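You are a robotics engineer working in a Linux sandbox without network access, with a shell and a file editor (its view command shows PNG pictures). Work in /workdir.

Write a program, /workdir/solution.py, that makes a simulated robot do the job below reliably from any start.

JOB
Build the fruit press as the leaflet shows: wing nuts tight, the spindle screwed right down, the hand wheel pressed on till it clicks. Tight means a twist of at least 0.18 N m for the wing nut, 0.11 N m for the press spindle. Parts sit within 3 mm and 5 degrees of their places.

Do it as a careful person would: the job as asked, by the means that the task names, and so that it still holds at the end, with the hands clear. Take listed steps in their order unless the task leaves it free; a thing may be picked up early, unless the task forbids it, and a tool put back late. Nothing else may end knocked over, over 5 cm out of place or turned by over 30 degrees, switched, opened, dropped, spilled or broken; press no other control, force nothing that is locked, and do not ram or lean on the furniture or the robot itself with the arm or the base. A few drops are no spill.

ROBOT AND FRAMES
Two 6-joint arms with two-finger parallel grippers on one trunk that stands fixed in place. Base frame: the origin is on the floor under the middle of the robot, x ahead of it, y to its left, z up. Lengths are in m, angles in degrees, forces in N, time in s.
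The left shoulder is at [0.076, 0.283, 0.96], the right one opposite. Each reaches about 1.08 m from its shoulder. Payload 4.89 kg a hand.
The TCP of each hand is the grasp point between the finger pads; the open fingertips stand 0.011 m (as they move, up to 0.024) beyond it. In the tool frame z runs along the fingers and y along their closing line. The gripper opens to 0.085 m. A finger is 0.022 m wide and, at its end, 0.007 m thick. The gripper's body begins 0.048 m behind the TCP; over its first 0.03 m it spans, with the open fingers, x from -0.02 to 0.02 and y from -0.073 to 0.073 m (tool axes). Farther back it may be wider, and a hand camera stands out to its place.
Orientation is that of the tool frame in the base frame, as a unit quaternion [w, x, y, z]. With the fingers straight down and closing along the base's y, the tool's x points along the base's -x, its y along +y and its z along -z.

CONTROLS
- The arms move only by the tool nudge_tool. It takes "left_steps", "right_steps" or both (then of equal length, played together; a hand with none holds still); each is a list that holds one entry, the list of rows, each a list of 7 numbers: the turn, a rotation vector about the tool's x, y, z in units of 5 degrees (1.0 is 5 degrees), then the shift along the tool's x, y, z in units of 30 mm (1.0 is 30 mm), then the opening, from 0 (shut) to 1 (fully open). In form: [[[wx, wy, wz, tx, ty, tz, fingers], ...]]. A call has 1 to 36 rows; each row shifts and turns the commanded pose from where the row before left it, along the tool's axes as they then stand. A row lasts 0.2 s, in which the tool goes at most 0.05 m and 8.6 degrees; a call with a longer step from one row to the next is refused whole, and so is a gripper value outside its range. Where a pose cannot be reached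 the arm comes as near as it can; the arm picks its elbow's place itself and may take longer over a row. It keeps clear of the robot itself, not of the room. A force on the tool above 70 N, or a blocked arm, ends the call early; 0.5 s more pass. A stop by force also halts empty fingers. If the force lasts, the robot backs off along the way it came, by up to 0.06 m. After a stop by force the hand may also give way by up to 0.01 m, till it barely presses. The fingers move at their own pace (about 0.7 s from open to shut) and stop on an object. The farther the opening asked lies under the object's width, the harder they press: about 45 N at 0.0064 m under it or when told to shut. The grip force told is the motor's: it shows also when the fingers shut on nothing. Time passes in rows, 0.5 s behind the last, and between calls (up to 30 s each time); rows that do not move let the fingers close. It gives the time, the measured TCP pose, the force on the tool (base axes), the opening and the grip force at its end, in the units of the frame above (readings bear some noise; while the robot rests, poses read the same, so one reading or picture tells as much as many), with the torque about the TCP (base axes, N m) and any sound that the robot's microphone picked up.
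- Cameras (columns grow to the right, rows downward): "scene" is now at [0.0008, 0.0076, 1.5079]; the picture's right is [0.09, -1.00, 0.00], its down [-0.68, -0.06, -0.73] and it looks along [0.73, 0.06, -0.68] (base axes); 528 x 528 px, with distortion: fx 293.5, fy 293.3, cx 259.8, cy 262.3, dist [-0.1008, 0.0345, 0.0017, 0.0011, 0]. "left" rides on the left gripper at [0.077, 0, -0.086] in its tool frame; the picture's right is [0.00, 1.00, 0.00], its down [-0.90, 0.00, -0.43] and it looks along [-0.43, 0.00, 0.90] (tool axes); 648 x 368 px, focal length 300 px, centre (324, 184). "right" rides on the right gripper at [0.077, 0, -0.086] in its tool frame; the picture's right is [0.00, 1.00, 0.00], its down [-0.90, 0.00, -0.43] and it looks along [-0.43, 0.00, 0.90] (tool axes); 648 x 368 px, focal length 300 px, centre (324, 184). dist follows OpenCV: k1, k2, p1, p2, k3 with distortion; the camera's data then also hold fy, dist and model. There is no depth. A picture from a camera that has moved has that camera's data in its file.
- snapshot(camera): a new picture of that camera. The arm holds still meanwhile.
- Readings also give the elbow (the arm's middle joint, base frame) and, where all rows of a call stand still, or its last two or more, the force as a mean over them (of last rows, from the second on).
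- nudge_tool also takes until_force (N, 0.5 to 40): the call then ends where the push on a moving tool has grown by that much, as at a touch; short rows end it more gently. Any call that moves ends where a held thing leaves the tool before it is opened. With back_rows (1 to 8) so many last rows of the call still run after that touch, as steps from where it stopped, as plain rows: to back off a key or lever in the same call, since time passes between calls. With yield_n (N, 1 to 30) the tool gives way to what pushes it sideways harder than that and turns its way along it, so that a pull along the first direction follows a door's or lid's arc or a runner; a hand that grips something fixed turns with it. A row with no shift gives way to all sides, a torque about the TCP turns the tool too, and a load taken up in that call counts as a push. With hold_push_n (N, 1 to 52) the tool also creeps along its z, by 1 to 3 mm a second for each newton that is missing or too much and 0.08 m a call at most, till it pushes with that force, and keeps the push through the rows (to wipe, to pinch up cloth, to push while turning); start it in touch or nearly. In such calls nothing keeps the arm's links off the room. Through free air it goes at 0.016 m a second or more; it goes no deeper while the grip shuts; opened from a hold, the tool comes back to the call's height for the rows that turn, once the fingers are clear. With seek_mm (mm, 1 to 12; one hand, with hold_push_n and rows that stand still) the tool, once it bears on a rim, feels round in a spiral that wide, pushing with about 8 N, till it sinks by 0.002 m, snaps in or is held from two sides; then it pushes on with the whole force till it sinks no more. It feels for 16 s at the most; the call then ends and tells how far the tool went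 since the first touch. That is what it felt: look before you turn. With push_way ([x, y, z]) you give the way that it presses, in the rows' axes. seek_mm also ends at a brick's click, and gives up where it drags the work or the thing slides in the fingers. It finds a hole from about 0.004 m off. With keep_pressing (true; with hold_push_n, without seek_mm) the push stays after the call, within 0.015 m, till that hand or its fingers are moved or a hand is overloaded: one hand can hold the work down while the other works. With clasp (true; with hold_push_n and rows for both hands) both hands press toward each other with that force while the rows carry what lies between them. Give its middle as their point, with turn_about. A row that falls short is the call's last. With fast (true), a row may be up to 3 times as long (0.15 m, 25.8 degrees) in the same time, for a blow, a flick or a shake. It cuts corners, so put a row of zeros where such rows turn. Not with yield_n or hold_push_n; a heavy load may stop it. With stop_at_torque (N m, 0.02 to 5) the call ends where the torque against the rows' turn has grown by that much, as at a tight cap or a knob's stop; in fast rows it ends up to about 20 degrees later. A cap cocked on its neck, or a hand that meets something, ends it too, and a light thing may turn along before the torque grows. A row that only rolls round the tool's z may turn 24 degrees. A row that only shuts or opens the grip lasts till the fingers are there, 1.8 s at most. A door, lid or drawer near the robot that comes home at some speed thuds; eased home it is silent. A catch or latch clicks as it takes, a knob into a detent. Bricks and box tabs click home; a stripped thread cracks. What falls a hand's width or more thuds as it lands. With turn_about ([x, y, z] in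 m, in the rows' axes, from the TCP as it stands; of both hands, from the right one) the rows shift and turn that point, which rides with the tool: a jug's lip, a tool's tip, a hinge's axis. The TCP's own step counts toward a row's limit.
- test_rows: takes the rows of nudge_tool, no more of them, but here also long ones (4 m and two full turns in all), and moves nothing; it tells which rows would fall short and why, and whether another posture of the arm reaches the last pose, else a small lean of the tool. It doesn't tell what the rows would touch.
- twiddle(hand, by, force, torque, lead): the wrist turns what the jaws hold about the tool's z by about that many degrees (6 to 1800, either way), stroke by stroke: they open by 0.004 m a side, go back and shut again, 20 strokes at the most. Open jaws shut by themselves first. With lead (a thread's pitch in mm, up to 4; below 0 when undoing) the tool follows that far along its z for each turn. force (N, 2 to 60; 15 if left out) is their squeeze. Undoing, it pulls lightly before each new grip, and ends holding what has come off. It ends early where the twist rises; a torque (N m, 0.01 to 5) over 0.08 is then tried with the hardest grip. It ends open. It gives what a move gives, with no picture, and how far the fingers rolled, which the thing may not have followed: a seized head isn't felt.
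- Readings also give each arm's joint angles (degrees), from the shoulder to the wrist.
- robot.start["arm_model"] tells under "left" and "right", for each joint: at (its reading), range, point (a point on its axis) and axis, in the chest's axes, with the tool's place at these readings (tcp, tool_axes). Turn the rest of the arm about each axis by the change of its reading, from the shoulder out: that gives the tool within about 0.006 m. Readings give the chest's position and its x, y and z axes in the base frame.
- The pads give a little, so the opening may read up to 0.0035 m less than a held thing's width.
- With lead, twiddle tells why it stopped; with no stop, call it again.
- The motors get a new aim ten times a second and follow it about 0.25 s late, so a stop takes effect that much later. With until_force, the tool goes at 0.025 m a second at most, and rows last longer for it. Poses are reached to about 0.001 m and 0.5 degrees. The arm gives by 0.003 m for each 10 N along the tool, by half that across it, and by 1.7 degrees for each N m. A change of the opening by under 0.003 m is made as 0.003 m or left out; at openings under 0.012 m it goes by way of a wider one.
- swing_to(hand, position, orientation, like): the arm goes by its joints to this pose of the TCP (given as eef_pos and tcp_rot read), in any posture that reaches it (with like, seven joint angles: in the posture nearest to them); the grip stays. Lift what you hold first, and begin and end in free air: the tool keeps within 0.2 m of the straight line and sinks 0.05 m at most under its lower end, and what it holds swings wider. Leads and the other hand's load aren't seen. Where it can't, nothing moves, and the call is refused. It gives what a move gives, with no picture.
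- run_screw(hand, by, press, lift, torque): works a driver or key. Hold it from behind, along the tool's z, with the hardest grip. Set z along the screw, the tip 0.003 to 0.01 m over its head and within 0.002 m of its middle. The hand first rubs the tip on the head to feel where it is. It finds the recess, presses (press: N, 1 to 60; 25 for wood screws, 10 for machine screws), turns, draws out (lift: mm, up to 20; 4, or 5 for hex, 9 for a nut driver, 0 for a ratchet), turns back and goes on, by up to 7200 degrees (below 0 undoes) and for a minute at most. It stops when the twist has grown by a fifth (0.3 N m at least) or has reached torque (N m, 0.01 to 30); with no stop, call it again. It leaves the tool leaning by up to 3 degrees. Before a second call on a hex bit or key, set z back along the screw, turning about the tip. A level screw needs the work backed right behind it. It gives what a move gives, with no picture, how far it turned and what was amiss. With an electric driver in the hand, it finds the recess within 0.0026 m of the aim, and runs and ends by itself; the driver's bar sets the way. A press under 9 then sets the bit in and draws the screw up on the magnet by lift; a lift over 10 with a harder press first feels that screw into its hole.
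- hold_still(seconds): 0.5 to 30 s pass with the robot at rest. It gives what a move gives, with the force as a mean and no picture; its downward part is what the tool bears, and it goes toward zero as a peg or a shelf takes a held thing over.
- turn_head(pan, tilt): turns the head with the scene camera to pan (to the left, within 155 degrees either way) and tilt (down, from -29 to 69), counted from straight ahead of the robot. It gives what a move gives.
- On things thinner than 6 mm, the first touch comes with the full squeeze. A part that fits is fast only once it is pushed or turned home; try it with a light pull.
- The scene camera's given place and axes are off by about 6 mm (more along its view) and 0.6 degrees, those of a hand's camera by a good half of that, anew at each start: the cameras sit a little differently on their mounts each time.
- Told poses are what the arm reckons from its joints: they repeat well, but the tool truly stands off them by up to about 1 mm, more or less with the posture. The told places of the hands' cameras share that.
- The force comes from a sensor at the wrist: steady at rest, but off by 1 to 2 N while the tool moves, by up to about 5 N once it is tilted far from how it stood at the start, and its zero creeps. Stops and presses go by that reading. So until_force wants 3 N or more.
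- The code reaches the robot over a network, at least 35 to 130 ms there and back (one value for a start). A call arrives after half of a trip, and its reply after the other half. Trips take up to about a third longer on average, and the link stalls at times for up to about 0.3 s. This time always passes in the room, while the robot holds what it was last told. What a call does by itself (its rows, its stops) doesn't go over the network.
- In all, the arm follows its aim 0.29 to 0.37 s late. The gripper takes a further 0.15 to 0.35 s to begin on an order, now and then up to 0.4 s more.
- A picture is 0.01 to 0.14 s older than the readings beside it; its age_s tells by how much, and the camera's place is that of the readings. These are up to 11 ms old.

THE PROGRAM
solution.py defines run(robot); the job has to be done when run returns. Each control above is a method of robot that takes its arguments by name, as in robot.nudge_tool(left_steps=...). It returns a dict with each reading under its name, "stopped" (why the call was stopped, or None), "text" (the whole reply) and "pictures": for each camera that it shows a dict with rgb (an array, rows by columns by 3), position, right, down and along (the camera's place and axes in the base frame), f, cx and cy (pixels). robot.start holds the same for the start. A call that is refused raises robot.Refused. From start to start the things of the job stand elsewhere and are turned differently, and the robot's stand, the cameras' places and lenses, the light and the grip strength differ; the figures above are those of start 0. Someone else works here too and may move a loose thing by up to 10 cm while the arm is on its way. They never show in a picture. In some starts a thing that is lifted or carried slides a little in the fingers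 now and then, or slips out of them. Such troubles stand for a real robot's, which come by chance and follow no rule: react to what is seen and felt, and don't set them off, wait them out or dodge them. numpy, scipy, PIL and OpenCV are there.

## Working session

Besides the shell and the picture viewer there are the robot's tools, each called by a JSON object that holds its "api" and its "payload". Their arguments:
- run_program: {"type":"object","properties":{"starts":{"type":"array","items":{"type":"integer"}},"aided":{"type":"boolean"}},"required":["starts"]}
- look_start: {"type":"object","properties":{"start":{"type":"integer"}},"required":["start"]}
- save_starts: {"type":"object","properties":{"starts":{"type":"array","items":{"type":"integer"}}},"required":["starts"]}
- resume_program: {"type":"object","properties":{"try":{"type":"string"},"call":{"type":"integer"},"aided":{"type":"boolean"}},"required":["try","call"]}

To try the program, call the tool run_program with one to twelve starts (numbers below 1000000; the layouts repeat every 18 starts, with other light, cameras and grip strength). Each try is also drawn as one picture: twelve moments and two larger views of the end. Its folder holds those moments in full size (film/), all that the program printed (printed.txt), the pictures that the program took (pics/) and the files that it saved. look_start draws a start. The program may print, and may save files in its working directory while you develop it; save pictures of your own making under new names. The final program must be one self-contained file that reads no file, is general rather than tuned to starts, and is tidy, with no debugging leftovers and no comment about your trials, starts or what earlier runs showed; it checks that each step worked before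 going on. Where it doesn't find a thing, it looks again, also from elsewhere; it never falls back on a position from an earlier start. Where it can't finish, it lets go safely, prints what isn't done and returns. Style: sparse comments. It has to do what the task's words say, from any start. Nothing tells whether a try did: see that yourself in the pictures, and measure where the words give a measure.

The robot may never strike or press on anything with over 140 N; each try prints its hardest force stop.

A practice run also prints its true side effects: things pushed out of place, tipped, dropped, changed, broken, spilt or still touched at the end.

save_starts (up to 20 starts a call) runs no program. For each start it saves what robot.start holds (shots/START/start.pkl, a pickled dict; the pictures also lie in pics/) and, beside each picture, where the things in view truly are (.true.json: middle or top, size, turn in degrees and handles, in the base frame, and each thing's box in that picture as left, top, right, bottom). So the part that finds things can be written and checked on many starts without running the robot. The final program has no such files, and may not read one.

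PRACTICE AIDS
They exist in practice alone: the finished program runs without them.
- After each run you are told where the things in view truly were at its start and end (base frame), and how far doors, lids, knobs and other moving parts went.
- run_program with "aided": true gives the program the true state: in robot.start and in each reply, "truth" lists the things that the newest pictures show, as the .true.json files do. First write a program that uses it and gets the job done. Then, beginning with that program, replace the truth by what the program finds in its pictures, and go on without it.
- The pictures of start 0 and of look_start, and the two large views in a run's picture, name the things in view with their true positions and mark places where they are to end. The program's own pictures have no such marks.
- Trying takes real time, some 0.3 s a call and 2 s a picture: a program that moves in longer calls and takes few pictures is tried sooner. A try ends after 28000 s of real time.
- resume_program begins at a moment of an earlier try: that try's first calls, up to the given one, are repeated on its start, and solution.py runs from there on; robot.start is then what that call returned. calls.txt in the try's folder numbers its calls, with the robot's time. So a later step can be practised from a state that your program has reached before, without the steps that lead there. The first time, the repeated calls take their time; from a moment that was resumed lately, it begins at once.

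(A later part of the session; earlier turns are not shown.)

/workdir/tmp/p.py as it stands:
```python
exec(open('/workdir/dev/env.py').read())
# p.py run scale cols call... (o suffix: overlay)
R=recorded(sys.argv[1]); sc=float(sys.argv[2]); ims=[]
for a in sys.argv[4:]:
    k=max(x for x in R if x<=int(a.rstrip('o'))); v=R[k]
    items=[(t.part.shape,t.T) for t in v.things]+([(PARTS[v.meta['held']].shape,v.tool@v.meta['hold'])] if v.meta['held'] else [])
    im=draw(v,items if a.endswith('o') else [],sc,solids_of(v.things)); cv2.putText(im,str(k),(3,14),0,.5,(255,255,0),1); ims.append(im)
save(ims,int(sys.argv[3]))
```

```bash
cd /workdir; grep -v trim runs/023_start0/log.txt | awk '$1>=1030 && $1<1700' | cut -c1-220 | grep -v "base 0\|bring\|resync" | head -110
```

```text
1033 #409   sink 12 5 False [-1.1 -0.8  2.8] [ 0.14 -0.14  0.05] z 119.3
1038 #412   locate hoop 0.71 0.71 | 0.86 0.86 n288 [-0.12  0.36  0.23] [ 0.07 -0.46 -0.  ] [-0.12  0.37  0.26] [ 0.11 -0.51 -0.  ] true-est [-0.6  0.6  0.4] tilt 0 vs 0.1
1038 #412 checkpoint 13 --------------------
1038 #412 plan spacer tube  left 0.71 w20 0 [886.9 272.5 855.7] y-120.0 t19.9 -> [845.3 -42.3 898.1] y-60.5 t19.9
1043 #414   refit spacer tube 0.77 0.77 | 0.87 0.87 [-0.02  0.08  0.  ] [-0.01 -0.    0.  ] [-0.01  0.11  0.03] [-0.01 -0.    0.  ]
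1047 #416   refit spacer tube 0.70 0.70 | 0.83 0.83 [-0.    0.11  0.02] [-0.01  0.01  0.  ] [-0.11  0.2   0.11] [0.04 0.06 0.01]
1054 #419   shut 18.5 [-0.1  0.3 -0.1] [-0.02  0.    0.  ] [-0.07  0.4  -0.22] [-0.15  0.19 -0.05]
1058 #420   lifted 18.5 False [-0.6  0.1 -0.9] [-0.02 -0.09  0.01]
1058 #421   hold 0.54 | 0.68 0.68 0.68 n67 [ 0.1  -0.16 -0.31] [ 0.14 -0.01  0.05] true-est [0.4 0.5 0.5] tilt 0 vs 0.1
1065 #424   hold 0.79 | 0.89 0.88 0.89 n67 [ 0.24 -0.24 -0.16] [0.13 0.03 0.05] true-est [ 0.   0.4 -0. ] tilt 0 vs 0.2
1070 #428   hold 0.72 | 0.86 0.86 0.86 n67 [ 0.09 -0.05 -0.22] [ 0.04 -0.03  0.02] true-est [-0.4  0.7  0.2] tilt 0 vs 0.1
1088 #432   sink 139 8 True [1.4 0.  1.1] [ 0.14 -0.29  0.03] z 52.2
1092 #435   locate spacer tube 0.69 0.85 | 0.81 0.89 n47 [-0.97 -0.24  0.06] [-0.03  0.11  0.02] [-0.97 -0.54  5.12] [0.19 0.05 0.01] true-est [-0.8  0.6 -0.1] tilt 0 vs 0.1
1107 #443   locate spacer tube 0.63 0.63 | 0.76 0.76 n466 [-0.8  -0.61 -0.38] [-0.18 -0.14  0.02] [-0.81 -0.62 -0.44] [-0.17 -0.14  0.08] true-est [-0.8  0.6 -0.1] tilt 0 vs 0.1
1107 #443 checkpoint 14 --------------------
1107 #443 plan spacer tube  left 0.42 w20 0 [953.7 259.0 856.6] y180.0 t0.1 -> [849.6 169.6 899.0] y164.5 t0.1
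1112 #445   refit spacer tube 0.62 0.63 | 0.71 0.72 [0.25 0.13 0.  ] [-0.02 -0.01 -0.  ] [ 0.66  0.19 -0.06] [ 0.   -0.21 -0.02]
1116 #447   refit spacer tube 0.60 0.60 | 0.69 0.70 [ 0.08  0.12 -0.01] [-0.01 -0.03 -0.  ] [ 0.39  0.14 -0.05] [ 0.01 -0.21 -0.01]
1124 #450   shut 19.5 [0.3 0.1 0. ] [-0.02  0.04  0.  ] [ 0.03 -0.02 -0.69] [-0.14 -0.14  0.  ]
1128 #451   lifted 19.5 False [ 0.   0.2 -1.2] [-0.02 -0.01 -0.02]
1128 #452   hold 0.66 | 0.78 0.79 0.78 n166 [-0.05  0.17 -0.08] [-0.1   0.17 -0.  ] true-est [-108.1 -305.4    5.4] tilt 0 vs 0.4
1134 #455   hold 0.72 | 0.79 0.79 0.79 n166 [-0.27 -0.02  0.28] [ 0.02  0.07 -0.  ] true-est [  -3.2 -215.7 -159.9] tilt 0 vs 0.1
1138 #459   hold 0.67 | 0.76 0.76 0.76 n166 [-0.12 -0.01  0.27] [-0.    0.07 -0.  ] true-est [  -3.5 -215.7 -141.4] tilt 0 vs 0.2
1159 #465   sink 139 8 True [ 0.  -0.9  0.5] [ 0.15 -0.16  0.01] z 51.0
1163 #468   locate spacer tube 0.72 0.72 | 0.79 0.79 n154 [-0.2  -0.06 -0.31] [ 0.04 -0.34  0.  ] [-0.15 -0.07 -0.43] [ 0.05 -0.35  0.  ] true-est [  -3.3 -215.6   -0.2] tilt 0 vs 0.1
1163 #468 checkpoint 15 --------------------
1163 #468 plan crossbar  right 0.98 w32 0 [931.6 -223.3 786.3] y92.2 t20.0 -> [848.6 56.7 921.8] y89.2 t20.0
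1177 #471   refit crossbar 0.78 0.80 | 0.90 0.89 [ 0.04 -0.14 -0.03] [ 0.03  0.   -0.01] [ 0.04 -0.33 -0.2 ] [ 0.41  0.09 -0.  ]
1181 #473   refit crossbar 0.76 0.77 | 0.87 0.87 [ 0.   -0.09 -0.01] [ 0.01  0.   -0.03] [-0.   -0.09 -0.08] [ 0.14  0.03 -0.02]
1189 #476   shut 31.9 [-1.3  0.   2.5] [0.   0.   0.02] [-0.38  0.34  1.29] [ 0.13 -0.03  0.02]
1193 #477   lifted 31.9 False [-0.7  1.  -4.4] [-0.13 -0.1  -0.05]
1193 #478   hold 0.67 | 0.75 0.71 0.75 n130 [ 0.82 -0.4   0.54] [-0.03  0.02  0.01] true-est [ 0.8 -0.7  0.2] tilt 0 vs 0.0
1200 #481   hold 0.65 | 0.82 0.82 0.82 n130 [ 0.14  0.01 -0.08] [ 0.02 -0.01 -0.01] true-est [ 0.6 -1.1  0.3] tilt 0 vs 0.3
1202 #483   hold 0.64 | 0.80 0.80 0.80 n130 [ 0.1   0.02 -0.18] [ 0.02 -0.05 -0.01] true-est [ 0.9 -0.9  0.4] tilt 0 vs 0.3
1213 #486   sink 33 8 True [ 0.7 -0.4 -1.7] [0.18 0.05 0.02] z 156.6
1217 #489   locate crossbar 0.72 0.73 | 0.83 0.86 n172 [ 0.26 -0.3   0.9 ] [ 0.04 -0.05  0.17] [0.46 0.97 1.02] [ 0.01 -0.65  0.18] true-est [ 1.2 -0.2  0.2] tilt 0 vs 0.0
1217 #489 checkpoint 16 --------------------
1217 #489 plan wing nut  right 0.45 w18 0 [829.5 -121.9 779.5] y-88.0 t0.3 -> [847.3 -46.3 952.0] y-165.8 t0.1
1227 #492   refit wing nut 0.60 0.61 | 0.79 0.80 [0.61 0.11 0.  ] [-0.    0.01 -0.02] [ 0.7   0.16 -0.04] [-0.09  0.14  0.11]
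1231 #494   refit wing nut 0.57 0.61 | 0.78 0.79 [ 0.08 -0.03 -0.02] [-0.01  0.01 -0.03] [ 0.13  0.07 -0.17] [-0.33  0.56  0.8 ]
1238 #497   shut 18.1 [0.1 0.2 0. ] [-0.01  0.02  0.  ] [-0.83 -0.72  0.97] [-0.33  0.14 -0.04]
1242 #498   lifted 18.1 False [ 0.4 -0.4 -0.9] [ 0.04  0.05 -0.02]
1242 #499   hold 0.45 | 0.61 0.62 0.63 n121 [-0.17 -0.32  0.14] [-0.06  0.04 -0.48] no truth
1248 #502   hold 0.55 | 0.73 0.75 0.73 n127 [-0.16  0.08  0.04] [ 0.03  0.02 -0.04] no truth
1251 #504   hold 0.54 | 0.73 0.75 0.73 n127 [-0.08  0.05  0.09] [ 0.   -0.01 -0.  ] no truth
1254 #506   sink 8 3 True [ 0.  -0.7  0. ] [ 0.08 -0.15 -0.01] z 185.6
1260 #507   push 8 {'seek_mm': 4} [-1.4 -0.4 -0.2] ['the right tool went since the first touch: [0.0005, -0.0001, -0.0031]', 'stopped in row 14 (right hand): it sank and bears again, or is held from two sides; the comman
1263 #508   started [-0.6 -0.3  2.9] [ 0.04 -0.03  0.03] 0.1819235044254478
1267 #511   locate wing nut 0.65 0.66 | 0.81 0.81 n129 [ 0.14  0.13 -0.08] [-0.14 -0.07  0.98] [ 0.43 -0.15 -0.38] [-1.02 -0.87  0.85] no truth
1270 #513   sight [846.6 -46.3 922.0] y-45.4 t0.0 0.66 0 [ 0.54 -0.36 -0.31] [0. 0. 0.]
1282 #517   stroke -118 115 0.04 False [-1.3 -1.7  0. ]
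1284 #519   sight [845.9 -46.2 921.2] y121.7 t0.0 0.55 0 [-1.01  0.23 -0.85] [0. 0. 0.]
1296 #523   stroke -105 115 0.05 False [-1.2 -0.5 -0.4]
1298 #525   sight [846.3 -46.0 920.7] y121.9 t0.0 0.57 0 [-0.92  0.45 -0.48] [0. 0. 0.]
1309 #529   stroke -105 115 0.03 False [-1.4 -0.9 -0.7]
1310 #531   sight [846.1 -45.9 920.2] y122.0 t0.0 0.58 0 [-1.01  0.46 -0.45] [0. 0. 0.]
1321 #535   stroke -106 115 0.03 False [-1.6 -1.  -0.8]
1323 #537   sight [846.2 -45.9 919.4] y122.2 t0.0 0.60 0 [-0.96  0.5  -0.78] [0. 0. 0.]
1334 #541   stroke -106 115 0.03 False [-0.9 -1.1 -1.1]
1335 #543   sight [846.3 -46.1 918.9] y122.3 t0.0 0.57 0 [-0.91  0.5  -0.58] [0. 0. 0.]
1346 #547   stroke -106 115 0.03 False [-0.9 -0.7 -0.8]
1347 #549   sight [846.2 -46.0 918.3] y122.8 t0.0 0.59 0 [-0.93  0.39 -0.55] [0. 0. 0.]
1358 #553   stroke -106 115 0.02 False [-1.5 -1.6 -1.3]
1360 #555   sight [846.3 -46.0 917.5] y121.4 t0.0 0.55 0 [-1.03  0.39 -0.81] [0. 0. 0.]
1371 #559   stroke -105 115 0.05 False [-0.5 -0.5 -0.2]
1373 #561   sight [846.2 -46.1 916.9] y122.0 t0.0 0.53 0 [-1.02  0.33 -0.6 ] [0. 0. 0.]
1384 #565   stroke -105 115 0.04 False [-0.6 -0.5 -1. ]
1386 #567   sight [846.1 -45.7 916.2] y121.9 t0.0 0.55 0 [-0.99  0.56 -0.64] [0. 0. 0.]
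1396 #571   stroke -105 115 0.03 False [-1.3 -1.  -0.6]
1398 #573   sight [846.3 -45.9 915.8] y122.5 t0.0 0.60 0 [-0.9   0.5  -0.41] [0. 0. 0.]
1408 #577   stroke -106 115 0.03 False [-0.5 -0.1 -0.5]
1410 #579   sight [846.2 -45.9 915.0] y122.4 t0.0 0.59 0 [-0.88  0.45 -0.77] [0. 0. 0.]
1426 #587   stroke -106 67 0.44 True [ 1.2 -0.3 -0.3]
1427 #589   sight [846.0 -46.3 914.7] y171.0 t0.0 0.57 0 [ 0.32  0.16 -0.38] [0. 0. 0.]
1430 #590 checkpoint 17 --------------------
1430 #590 plan wing nut  right 2.36 w18 0 [985.1 -160.8 769.2] y77.4 t29.5 -> [842.8 158.6 951.3] y59.0 t30.0
1434 #592   refit wing nut 0.59 0.59 | 0.74 0.72 [-0.03 -0.1  -0.01] [-0.   -0.    0.02] [-0.05 -0.2  -0.02] [-0.04 -0.03  0.46]
1438 #594   refit wing nut 0.60 0.60 | 0.76 0.76 [ 0.14 -0.11 -0.01] [-0.   -0.    0.05] [ 0.15 -0.13 -0.03] [-0.01 -0.12  0.72]
1445 #597   shut 4.0 [ 0.7 -2.1  4.9] [0.24 0.1  0.05] [ 0.77 -1.57  4.35] [-0.23 -0.32  0.33]
1445 #597 TROUBLE Mishap('the wing nut was not gripped')
1494 #623   found 0 tray [821.5 -222.4 738.9] y2.1 t0.2 0.72
1494 #623   found 0 hand wheel [859.5 -295.8 750.4] y0.0 t0.5 0.66
1494 #623   found 0 spindle [856.3 -202.8 750.4] y-0.0 t1.4 0.63
1494 #623   found 0 wing nut [989.8 -145.1 740.1] y77.9 t0.6 0.64
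1494 #623 plan wing nut  right 2.02 w18 0 [986.9 -157.8 769.0] y78.1 t30.6 -> [842.8 158.6 951.3] y59.0 t30.0
1504 #625   refit wing nut 0.59 0.58 | 0.75 0.73 [-0.1 -0.2 -0. ] [ 0.   -0.   -0.01] [-0.18 -0.34  0.01] [ 0.06 -0.05 -0.71]
1508 #627   refit wing nut 0.62 0.61 | 0.77 0.76 [ 0.05 -0.11 -0.  ] [ 0.   -0.01 -0.07] [ 0.08 -0.11 -0.  ] [ 0.06 -0.15 -0.9 ]
1515 #630   shut 4.0 [ 0.3 -1.   5.5] [0.04 0.05 0.01] [-0.11 -0.89  4.54] [-0.23 -0.29  0.25]
1515 #630 TROUBLE Mishap('the wing nut was not gripped')
1564 #656   found 0 tray [821.5 -222.5 739.0] y2.1 t0.1 0.72
1564 #656   found 0 hand wheel [859.3 -295.8 750.5] y-0.0 t0.3 0.66
1564 #656   found 0 spindle [856.5 -202.1 750.4] y-0.0 t1.0 0.63
1564 #656   found 0 wing nut [990.1 -141.4 740.1] y78.8 t0.5 0.64
1564 #656 plan wing nut  right 2.05 w18 0 [987.5 -154.1 769.0] y78.9 t30.5 -> [842.8 158.6 951.3] y59.0 t30.0
1573 #658   refit wing nut 0.54 0.55 | 0.72 0.70 [ 0.02 -0.24 -0.01] [ 0. -0.  0.] [-0.05 -0.54 -0.01] [ 0.   -0.08 -1.81]
1577 #660   refit wing nut 0.57 0.57 | 0.74 0.74 [-0.11  0.01 -0.  ] [ 0.   -0.01 -0.03] [-0.03  0.02  0.01] [ 0.05 -0.12 -1.34]
1584 #663   shut 18.1 [-0.1  0.3  0. ] [-0.02 -0.02 -0.02] [0.39 0.69 0.  ] [ 0.12 -0.34  0.19]
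1588 #664   lifted 18.1 False [-1.3  0.7 -1.1] [-0.02 -0.16 -0.12]
1588 #665   hold 0.56 | 0.68 0.66 0.68 n100 [ 0.48 -0.36  0.53] [-0.11 -0.02  0.06] no truth
1596 #668   hold 0.54 | 0.68 0.68 0.68 n98 [ 0.25 -0.4   0.15] [-0.02 -0.02 -0.11] no truth
1599 #671   hold 0.54 | 0.66 0.66 0.66 n98 [-0.03 -0.05 -0.02] [-0.02 -0.01  0.01] no truth
1604 #674   sink 8 3 True [-0.7 -0.4  0. ] [0.1  0.23 0.1 ] z 183.8
1607 #675 TROUBLE Mishap('the wing nut slipped')
1611 #677 TROUBLE Mishap('the wing nut slipped')
1672 #705   found 0 rack [871.0 360.7 739.2] y-7.5 t0.2 0.79
1672 #705   found 0 leaflet [1079.4 365.9 740.0] y-5.7 t0.5 0.64
```

```bash
cd /workdir; python tmp/p.py 023_start4 1.5 2 565 595o 601 601o && cp tmp/a.png tmp/a1.png; python tmp/p.py 023_start0 1.5 2 594o 665 671 671o && cp tmp/a.png tmp/a2.png
```

```text
(no output)
```

View /workdir/tmp/a1.png

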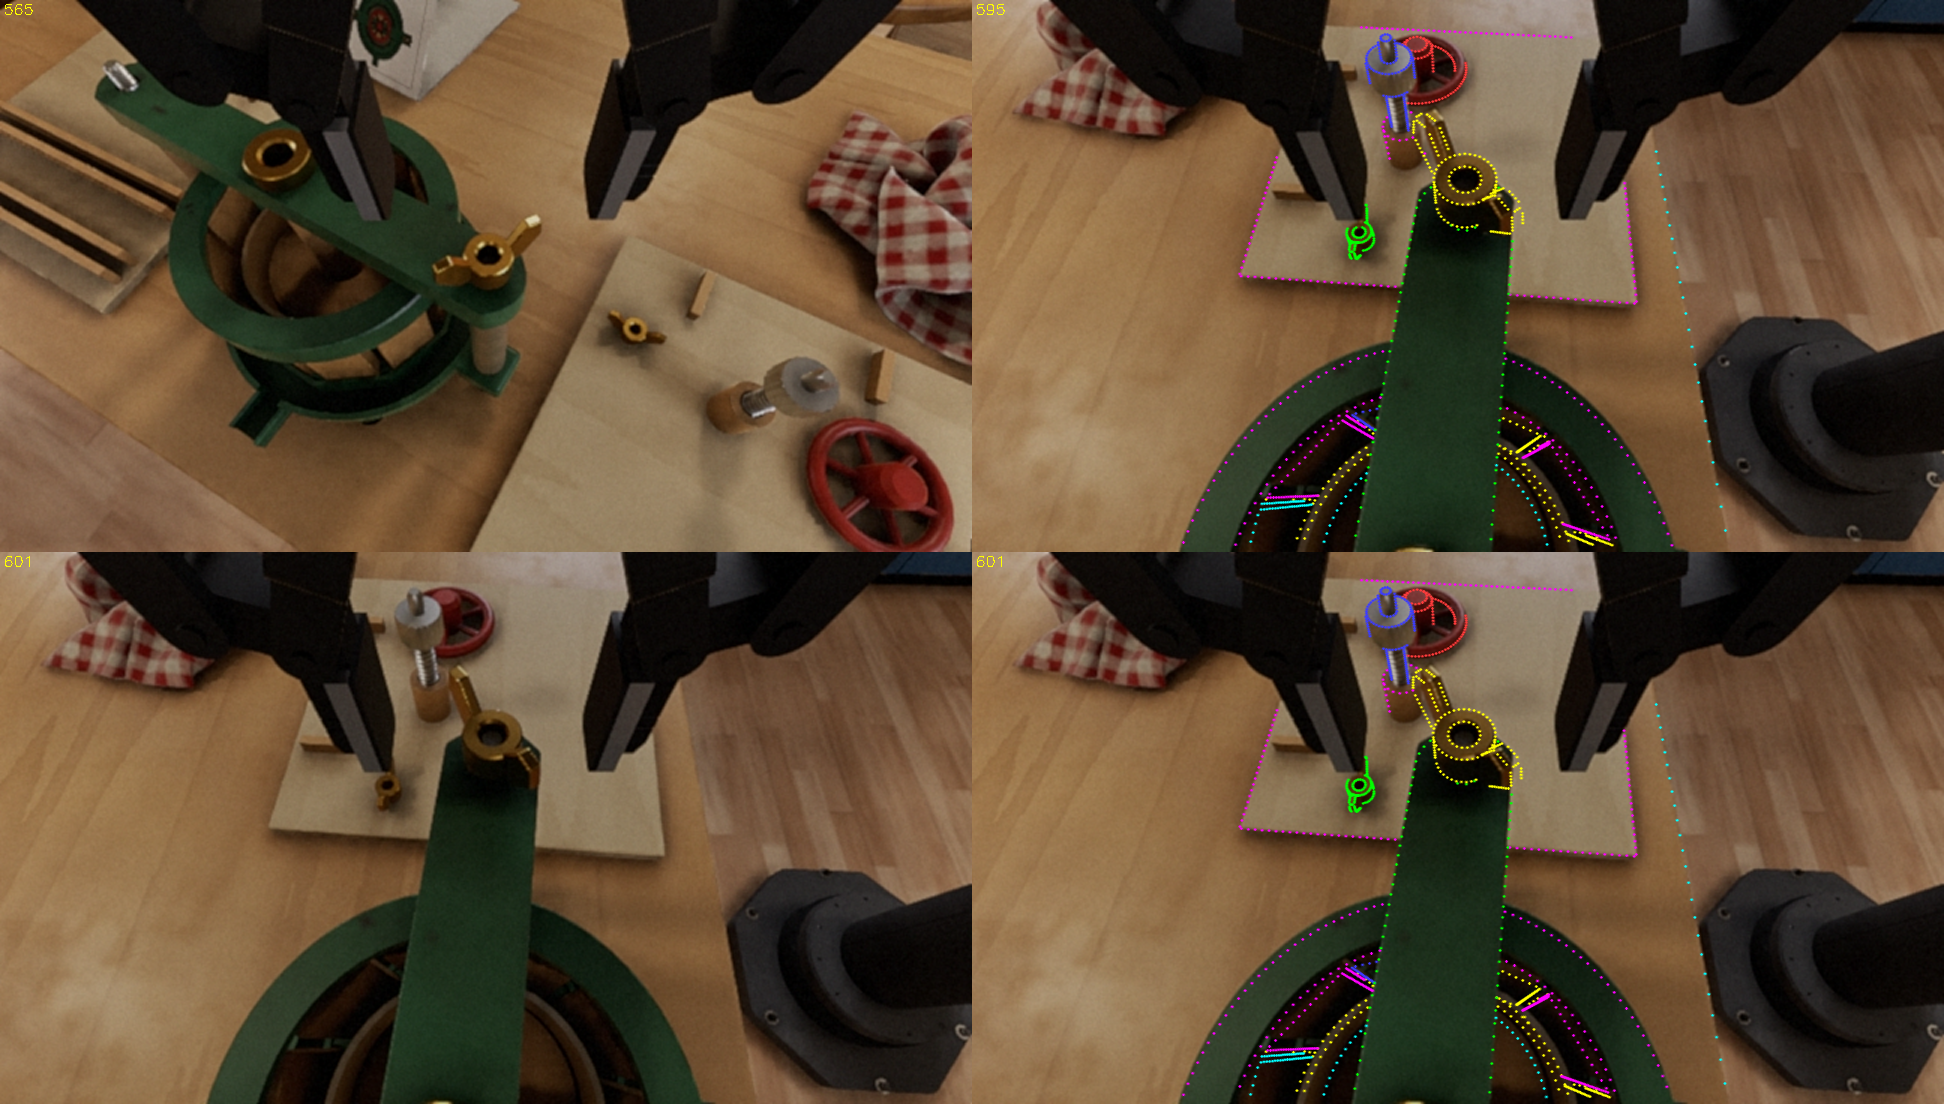

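View /workdir/tmp/a2.png

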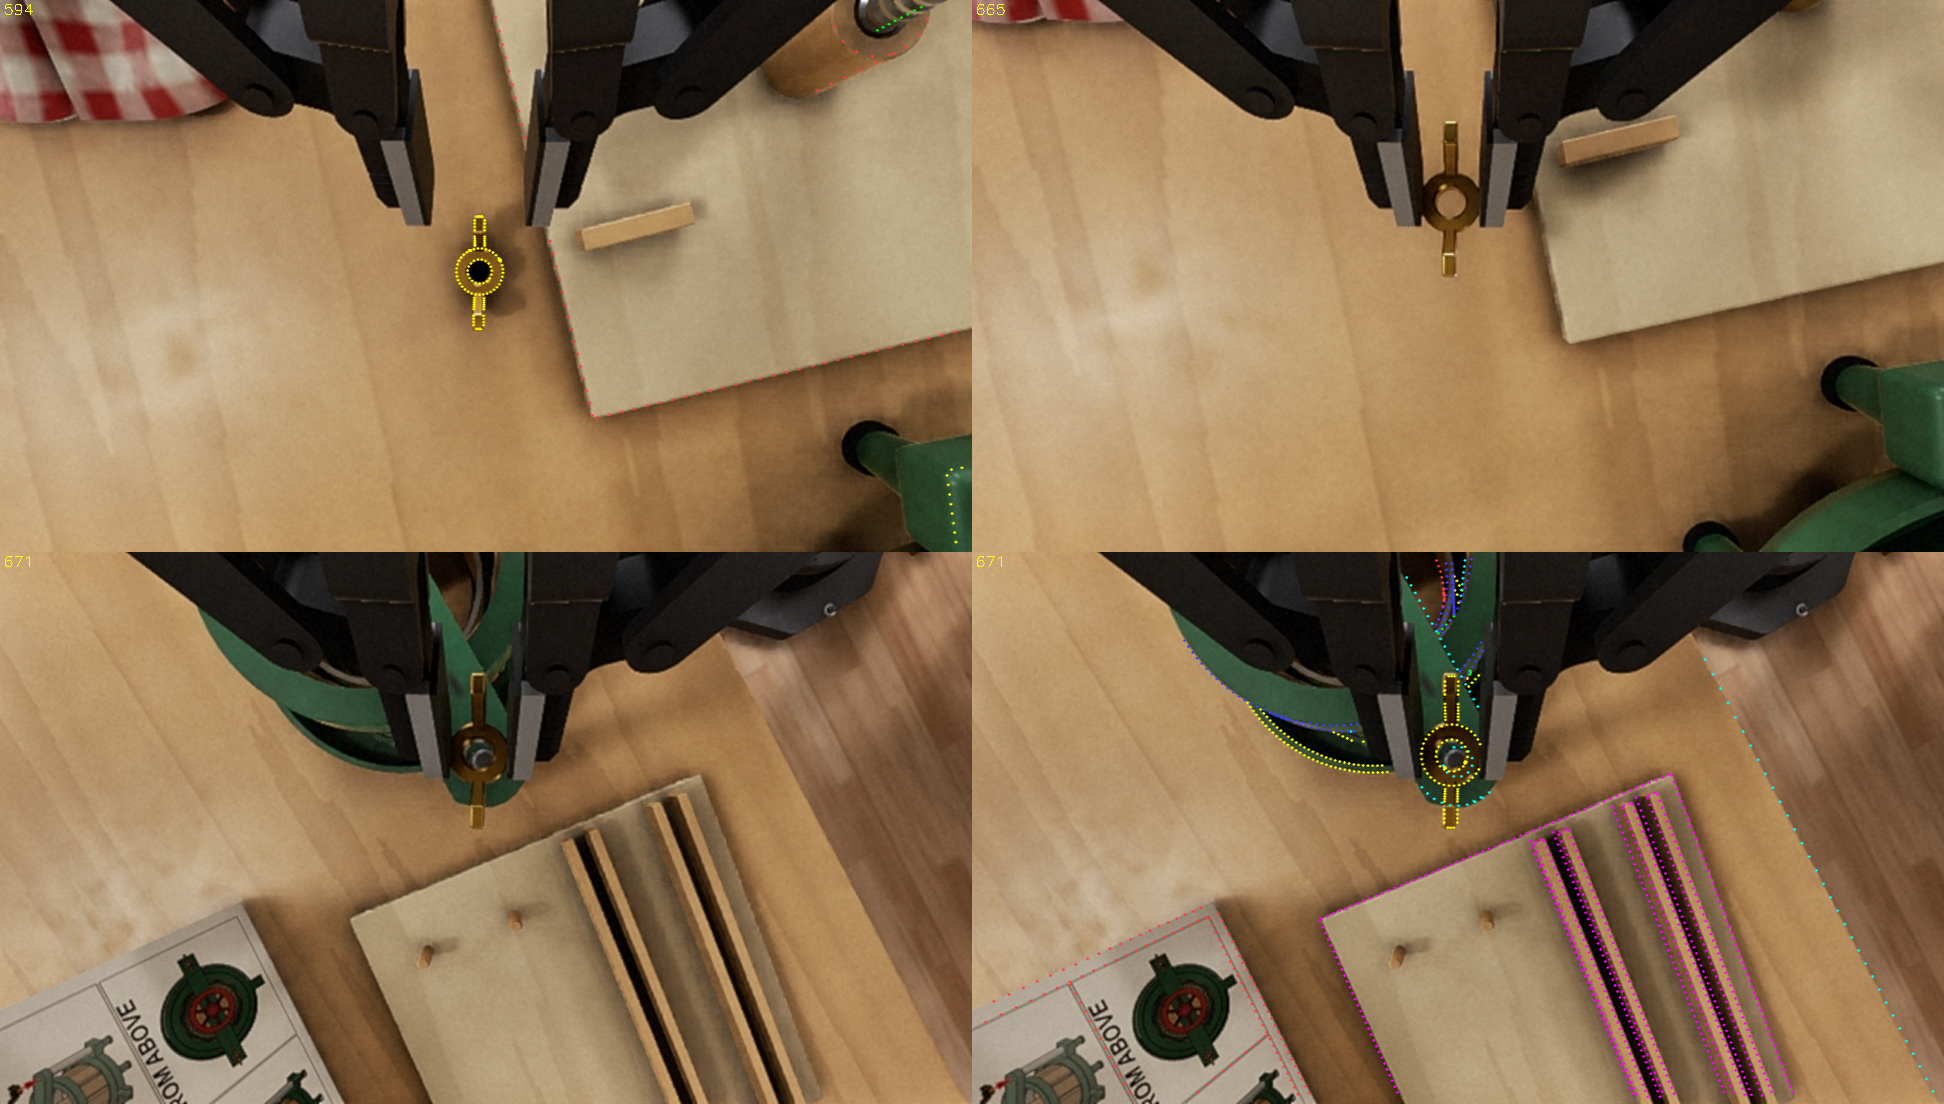

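```bash
cd /workdir; python tmp/p.py 023_start0 1.5 2 336o 338o && cp tmp/a.png tmp/a1.png; python tmp/p.py 023_start2 1.5 2 333o 335o && cp tmp/a.png tmp/a2.png; python tmp/p.py 023_start7 1.5 2 310o 313o 322 322o && cp tmp/a.png tmp/a3.png; python - <<'E'
import cv2,numpy as np
cv2.imwrite('/workdir/tmp/a1.png',np.vstack([cv2.imread('/workdir/tmp/a1.png'),cv2.imread('/workdir/tmp/a2.png')]))
E
grep -v trim runs/023_start7/log.txt | awk '$1>=745 && $1<960' | cut -c1-200 | head -50; grep -v trim runs/023_start0/log.txt | awk '$1>=865 && $1<990' | cut -c1-200 | grep -v found
```

```text
753 #297   hold 0.64 | 0.81 0.84 0.81 n22 [0.08 0.   0.1 ] [-0.05 -0.    0.07] true-est [-6.3 -8.2  8.3] tilt 13 vs 0.3
753 #297   base 0.68 0.68 n242 [ 0.07  0.26 -0.01] [ 0.   -0.   -0.03] [ 0.07  0.27 -0.01] [ 0.   -0.   -0.04]
758 #300   bring [-0.35  0.3   0.69] [ 0.13 -0.24 -0.02]
758 #301   hold 0.65 | 0.81 0.83 0.81 n22 [-0.05  0.01  0.01] [-0.06  0.01  0.09] true-est [-6.1 -8.3  8.5] tilt 13 vs 0.3
758 #301   base 0.71 0.71 n215 [-0.08  0.05 -0.01] [ 0. -0.  0.] [-0.08  0.05 -0.01] [ 0. -0.  0.]
762 #304   bring [-0.45 -0.29  1.01] [ 0.14 -0.24  0.09]
766 #305    resync left [ 0.25  0.19 20.29] [-0.05 -0.15  0.05] stopped in row 19 (left hand): the force on the tool changed by as much as was asked; the comma [-0.1 -0.5  4.1]
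766 #305   sink 22 8 True [-0.1 -0.5  4.1] [ 0.2  -0.21  0.  ] z 48.8
769 #306    resync left [ 0.2   0.   25.19] [ 0.05  0.15 -0.05] stopped in row 9 (left hand): the force on the tool changed by as much as was asked; the comman [ 0.  -0.4  4.2]
769 #306   sink 10 14 True [ 0.  -0.4  4.2] [ 0.2  -0.18  0.  ] z 48.8
771 #307    resync left [ 0.   -0.2  25.29] [ 0.38 -0.18  0.08] stopped in row 9 (left hand): the force on the tool changed by as much as was asked; the comman [ 0.8 -0.9  3.5]
771 #307   sink 10 14 True [ 0.8 -0.9  3.5] [ 0.18 -0.05 -0.05] z 48.8
781 #311   hold 0.61 | 0.80 0.82 0.80 n23 [0.03 0.01 0.04] [-0.05  0.    0.08] true-est [-6.2 -8.8  8.9] tilt 13 vs 0.1
781 #311   base 0.66 0.66 n258 [ 0.06 -0.08 -0.01] [ 0.   -0.    0.01] [ 0.06 -0.08 -0.01] [ 0.   -0.    0.01]
783 #312   bring [0.41 0.51 0.15] [0.06 0.08 0.03]
783 #313   hold 0.63 | 0.83 0.81 0.83 n24 [-0.17  0.01 -0.06] [-0.05  0.01  0.09] true-est [-6.1 -9.   8.9] tilt 13 vs 0.1
783 #313   base 0.69 0.69 n223 [-0.21 -0.04 -0.01] [ 0. -0. -0.] [-0.21 -0.04 -0.01] [ 0. -0.  0.]
784 #314   bring [-0.1   0.32 -0.32] [0.07 0.07 0.13]
789 #315    resync left [ 0.17  0.6  20.93] [-0.2  -0.14 -0.2 ] stopped in row 18 (left hand): the force on the tool changed by as much as was asked; the comma [ 0.2 -0.9  3.5]
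789 #315   sink 23 8 True [ 0.2 -0.9  3.5] [ 0.23 -0.06 -0.04] z 49.0
791 #316    resync left [ 0.3   0.3  25.33] [0. 0. 0.] stopped in row 9 (left hand): the force on the tool changed by as much as was asked; the comman [ 0.  -1.   3.4]
791 #316   sink 10 14 True [ 0.  -1.   3.4] [ 0.22 -0.08 -0.04] z 48.9
793 #317    resync left [ 0.    0.1  25.33] [0. 0. 0.] stopped in row 9 (left hand): the force on the tool changed by as much as was asked; the comman [-0.1 -1.   3.6]
793 #317   sink 10 14 True [-0.1 -1.   3.6] [ 0.19 -0.06 -0.03] z 48.9
796 #318 TROUBLE Mishap('the stave did not go in')
812 #322   hold 0.48 | 0.55 0.70 0.70 n34 [-3.18  0.18  4.73] [0.03 0.   0.02] true-est [-5.6  9.7 13.8] tilt 13 vs 0.2
816 #324   bring [-0.42 -0.38  0.06] [ 0.16  0.12 -0.17]
819 #325   sink 5 3 False [ 0.2 -1.   0.7] [ 0.07  0.   -0.02] z -6.8
823 #327 plan stave  left 0.05 w10 0 [690.5 227.3 840.5] y120.0 t0.0 -> [765.3 158.1 879.2] y-125.6 t0.1
827 #329   refit stave 0.21 0.21 | 0.22 0.25 [-0.34 -0.17  0.  ] [ 0.01 -0.02  0.04] [-3.93  5.31 -0.03] [ 0.27  0.09 -1.91]
827 #329   scattered 0.23 0.26 [-3.81  5.98 -0.02] [ 0.25 -0.02  0.42]
827 #329 TROUBLE Mishap('the stave is not where it was')
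880 #355   found 0 rack [859.0 421.6 739.5] y-1.3 t0.1 0.75
880 #355   found 0 leaflet [1095.5 409.9 739.9] y-2.4 t0.8 0.64
880 #355   found 0 hoop [917.9 465.3 749.5] y0.0 t0.2 0.79
880 #355   found 0 spacer tube [881.8 331.3 749.7] y-0.0 t0.2 0.69
880 #355   found 0 spacer tube [951.9 329.3 749.8] y0.0 t0.1 0.68
880 #355   found 0 stave [677.3 247.4 739.8] y30.4 t0.6 0.60
880 #355   found 1 stave [919.8 182.7 756.0] y178.0 t89.6 0.65
911 #363   confirm stave [919.7 182.4 756.7] y177.8 t90.0 0.66 true-est [ 0.5  0.1 -0.7] tilt 90 vs 90.0
911 #363   found 1 stave [760.0 529.6 778.2] y-1.3 t89.8 0.32
911 #363 plan stave  left 0.05 w10 0 [678.0 246.5 840.3] y120.4 t0.6 -> [765.3 158.1 879.2] y-125.6 t0.1
918 #365   refit stave 0.39 0.40 | 0.47 0.48 [ 0.03 -0.15  0.  ] [0.01 0.01 0.  ] [-0.13 -0.34 -0.03] [ 0.1  -0.    1.38]
918 #365   scattered 0.50 0.54 [ 0.42 -0.53 -0.07] [-0.21  0.09 -2.38]
922 #367   refit stave 0.52 0.53 | 0.61 0.62 [ 0.06 -0.02 -0.01] [0.01 0.01 0.03] [ 0.    0.33 -0.12] [0.31 0.07 0.36]
930 #370   shut 9.9 [0.2 0.  0. ] [0.   0.03 0.  ] [-0.37 -0.42  0.73] [-0.1  -0.09  0.01]
934 #371   lifted 9.9 False [ 0.3  0.  -0.9] [0.03 0.07 0.01]
934 #372   hold 0.74 | 0.88 0.85 0.88 n116 [-1.47  0.28  0.51] [-0.12 -0.38  0.06] true-est [-0.1  1.1  1.1] tilt 0 vs 0.3
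945 #375   hold 0.68 | 0.83 0.82 0.83 n116 [ 0.39 -0.08  0.13] [0.01 0.06 0.08] true-est [-0.6  0.2  1.5] tilt 0 vs 0.1
945 #375   base 0.67 0.66 n363 [ 0.14 -0.38  0.01] [0.   0.   0.01] [ 0.14 -0.38  0.01] [0.   0.   0.01]
865 #339    resync right [ 2.81  0.18 17.86] [-0.08 -0.01  0.23] stopped in row 13 (right hand): the force on the tool changed by as much as was asked; the comm [ 0.  -0.6  1.2]
865 #339 TROUBLE Mishap('the fingers met something on their way to the plate')
916 #365 plan plate  right 0.44 w26 0 [739.9 -281.7 827.2] y-180.0 t10.5 -> [846.9 59.9 891.0] y44.4 t10.0
931 #367   refit plate 0.73 0.73 | 0.76 0.76 [ 0.14 -0.23 -0.02] [-0.02  0.02  0.  ] [ 0.13 -0.25 -0.1 ] [-0.1   0.12  0.1 ]
935 #369   refit plate 0.66 0.66 | 0.71 0.71 [ 0.11  0.06 -0.09] [ 0.02  0.02 -0.  ] [ 0.14  0.09 -0.28] [ 0.07  0.03 -0.03]
943 #372   shut 25.6 [ 0.   0.  -0.3] [-0.03 -0.01 -0.01] [-0.44  0.43  0.34] [-0.11  0.06  0.22]
947 #373   lifted 25.6 False [ 0.8 -0.3 -1.2] [ 0.02  0.13 -0.02]
947 #374   hold 0.42 | 0.53 0.54 0.55 n165 [ 0.31 -0.3   0.67] [ 0.19 -0.12  0.03] true-est [ 1.3 -0.8  0.5] tilt 0 vs 0.4
960 #378   hold 0.52 | 0.63 0.62 0.63 n165 [-0.04 -0.08 -0.31] [-0.08 -0.46 -0.02] true-est [ 0.8 -1.1  0.1] tilt 0 vs 0.4
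960 #378   base 0.63 0.63 n383 [0.04 0.13 0.01] [-0. -0.  0.] [0.04 0.13 0.01] [-0.   -0.    0.01]
965 #381   bring [-0.26  0.07  0.29] [ 0.2  -0.41 -0.13]
965 #382   hold 0.55 | 0.65 0.64 0.65 n164 [-0.07  0.   -0.52] [-0.06 -0.39 -0.01] true-est [ 0.6 -1.3 -0. ] tilt 0 vs 0.8
965 #382   base 0.66 0.66 n360 [-0.04 -0.08  0.01] [ 0.   -0.   -0.02] [-0.04 -0.08  0.01] [ 0.   -0.   -0.02]
969 #385   bring [ 0.29  0.07 -0.28] [-0.41  0.33  0.28]
979 #387    resync right [ 0.63 -0.02  8.93] [ 0.26 -0.25 -0.33] stopped in row 5 (right hand): the force on the tool changed by as much as was asked; the comma [-0.5 -0.5 -0.1]
979 #387   sink 39 4 True [-0.5 -0.5 -0.1] [ 0.1  -0.13  0.02] z 75.3
983 #390   base 0.64 0.64 n332 [0.05 0.11 0.01] [ 0.   -0.    0.04] [0.05 0.11 0.01] [ 0.   -0.    0.04]
983 #390   locate plate 0.58 0.59 | 0.75 0.76 n150 [-0.61 -1.23 -0.44] [-0.24  0.26  0.  ] [-0.64 -1.26 -0.6 ] [-0.22  0.27 -0.36] true-est [ 0.2 -1.2  0.2] tilt 0 vs 0.0
983 #390 checkpoint 12 --------------------
983 #390 plan hoop  left 0.81 w17 0 [917.0 463.2 786.5] y-165.0 t0.1 -> [865.9 127.2 903.3] y164.4 t0.0
```

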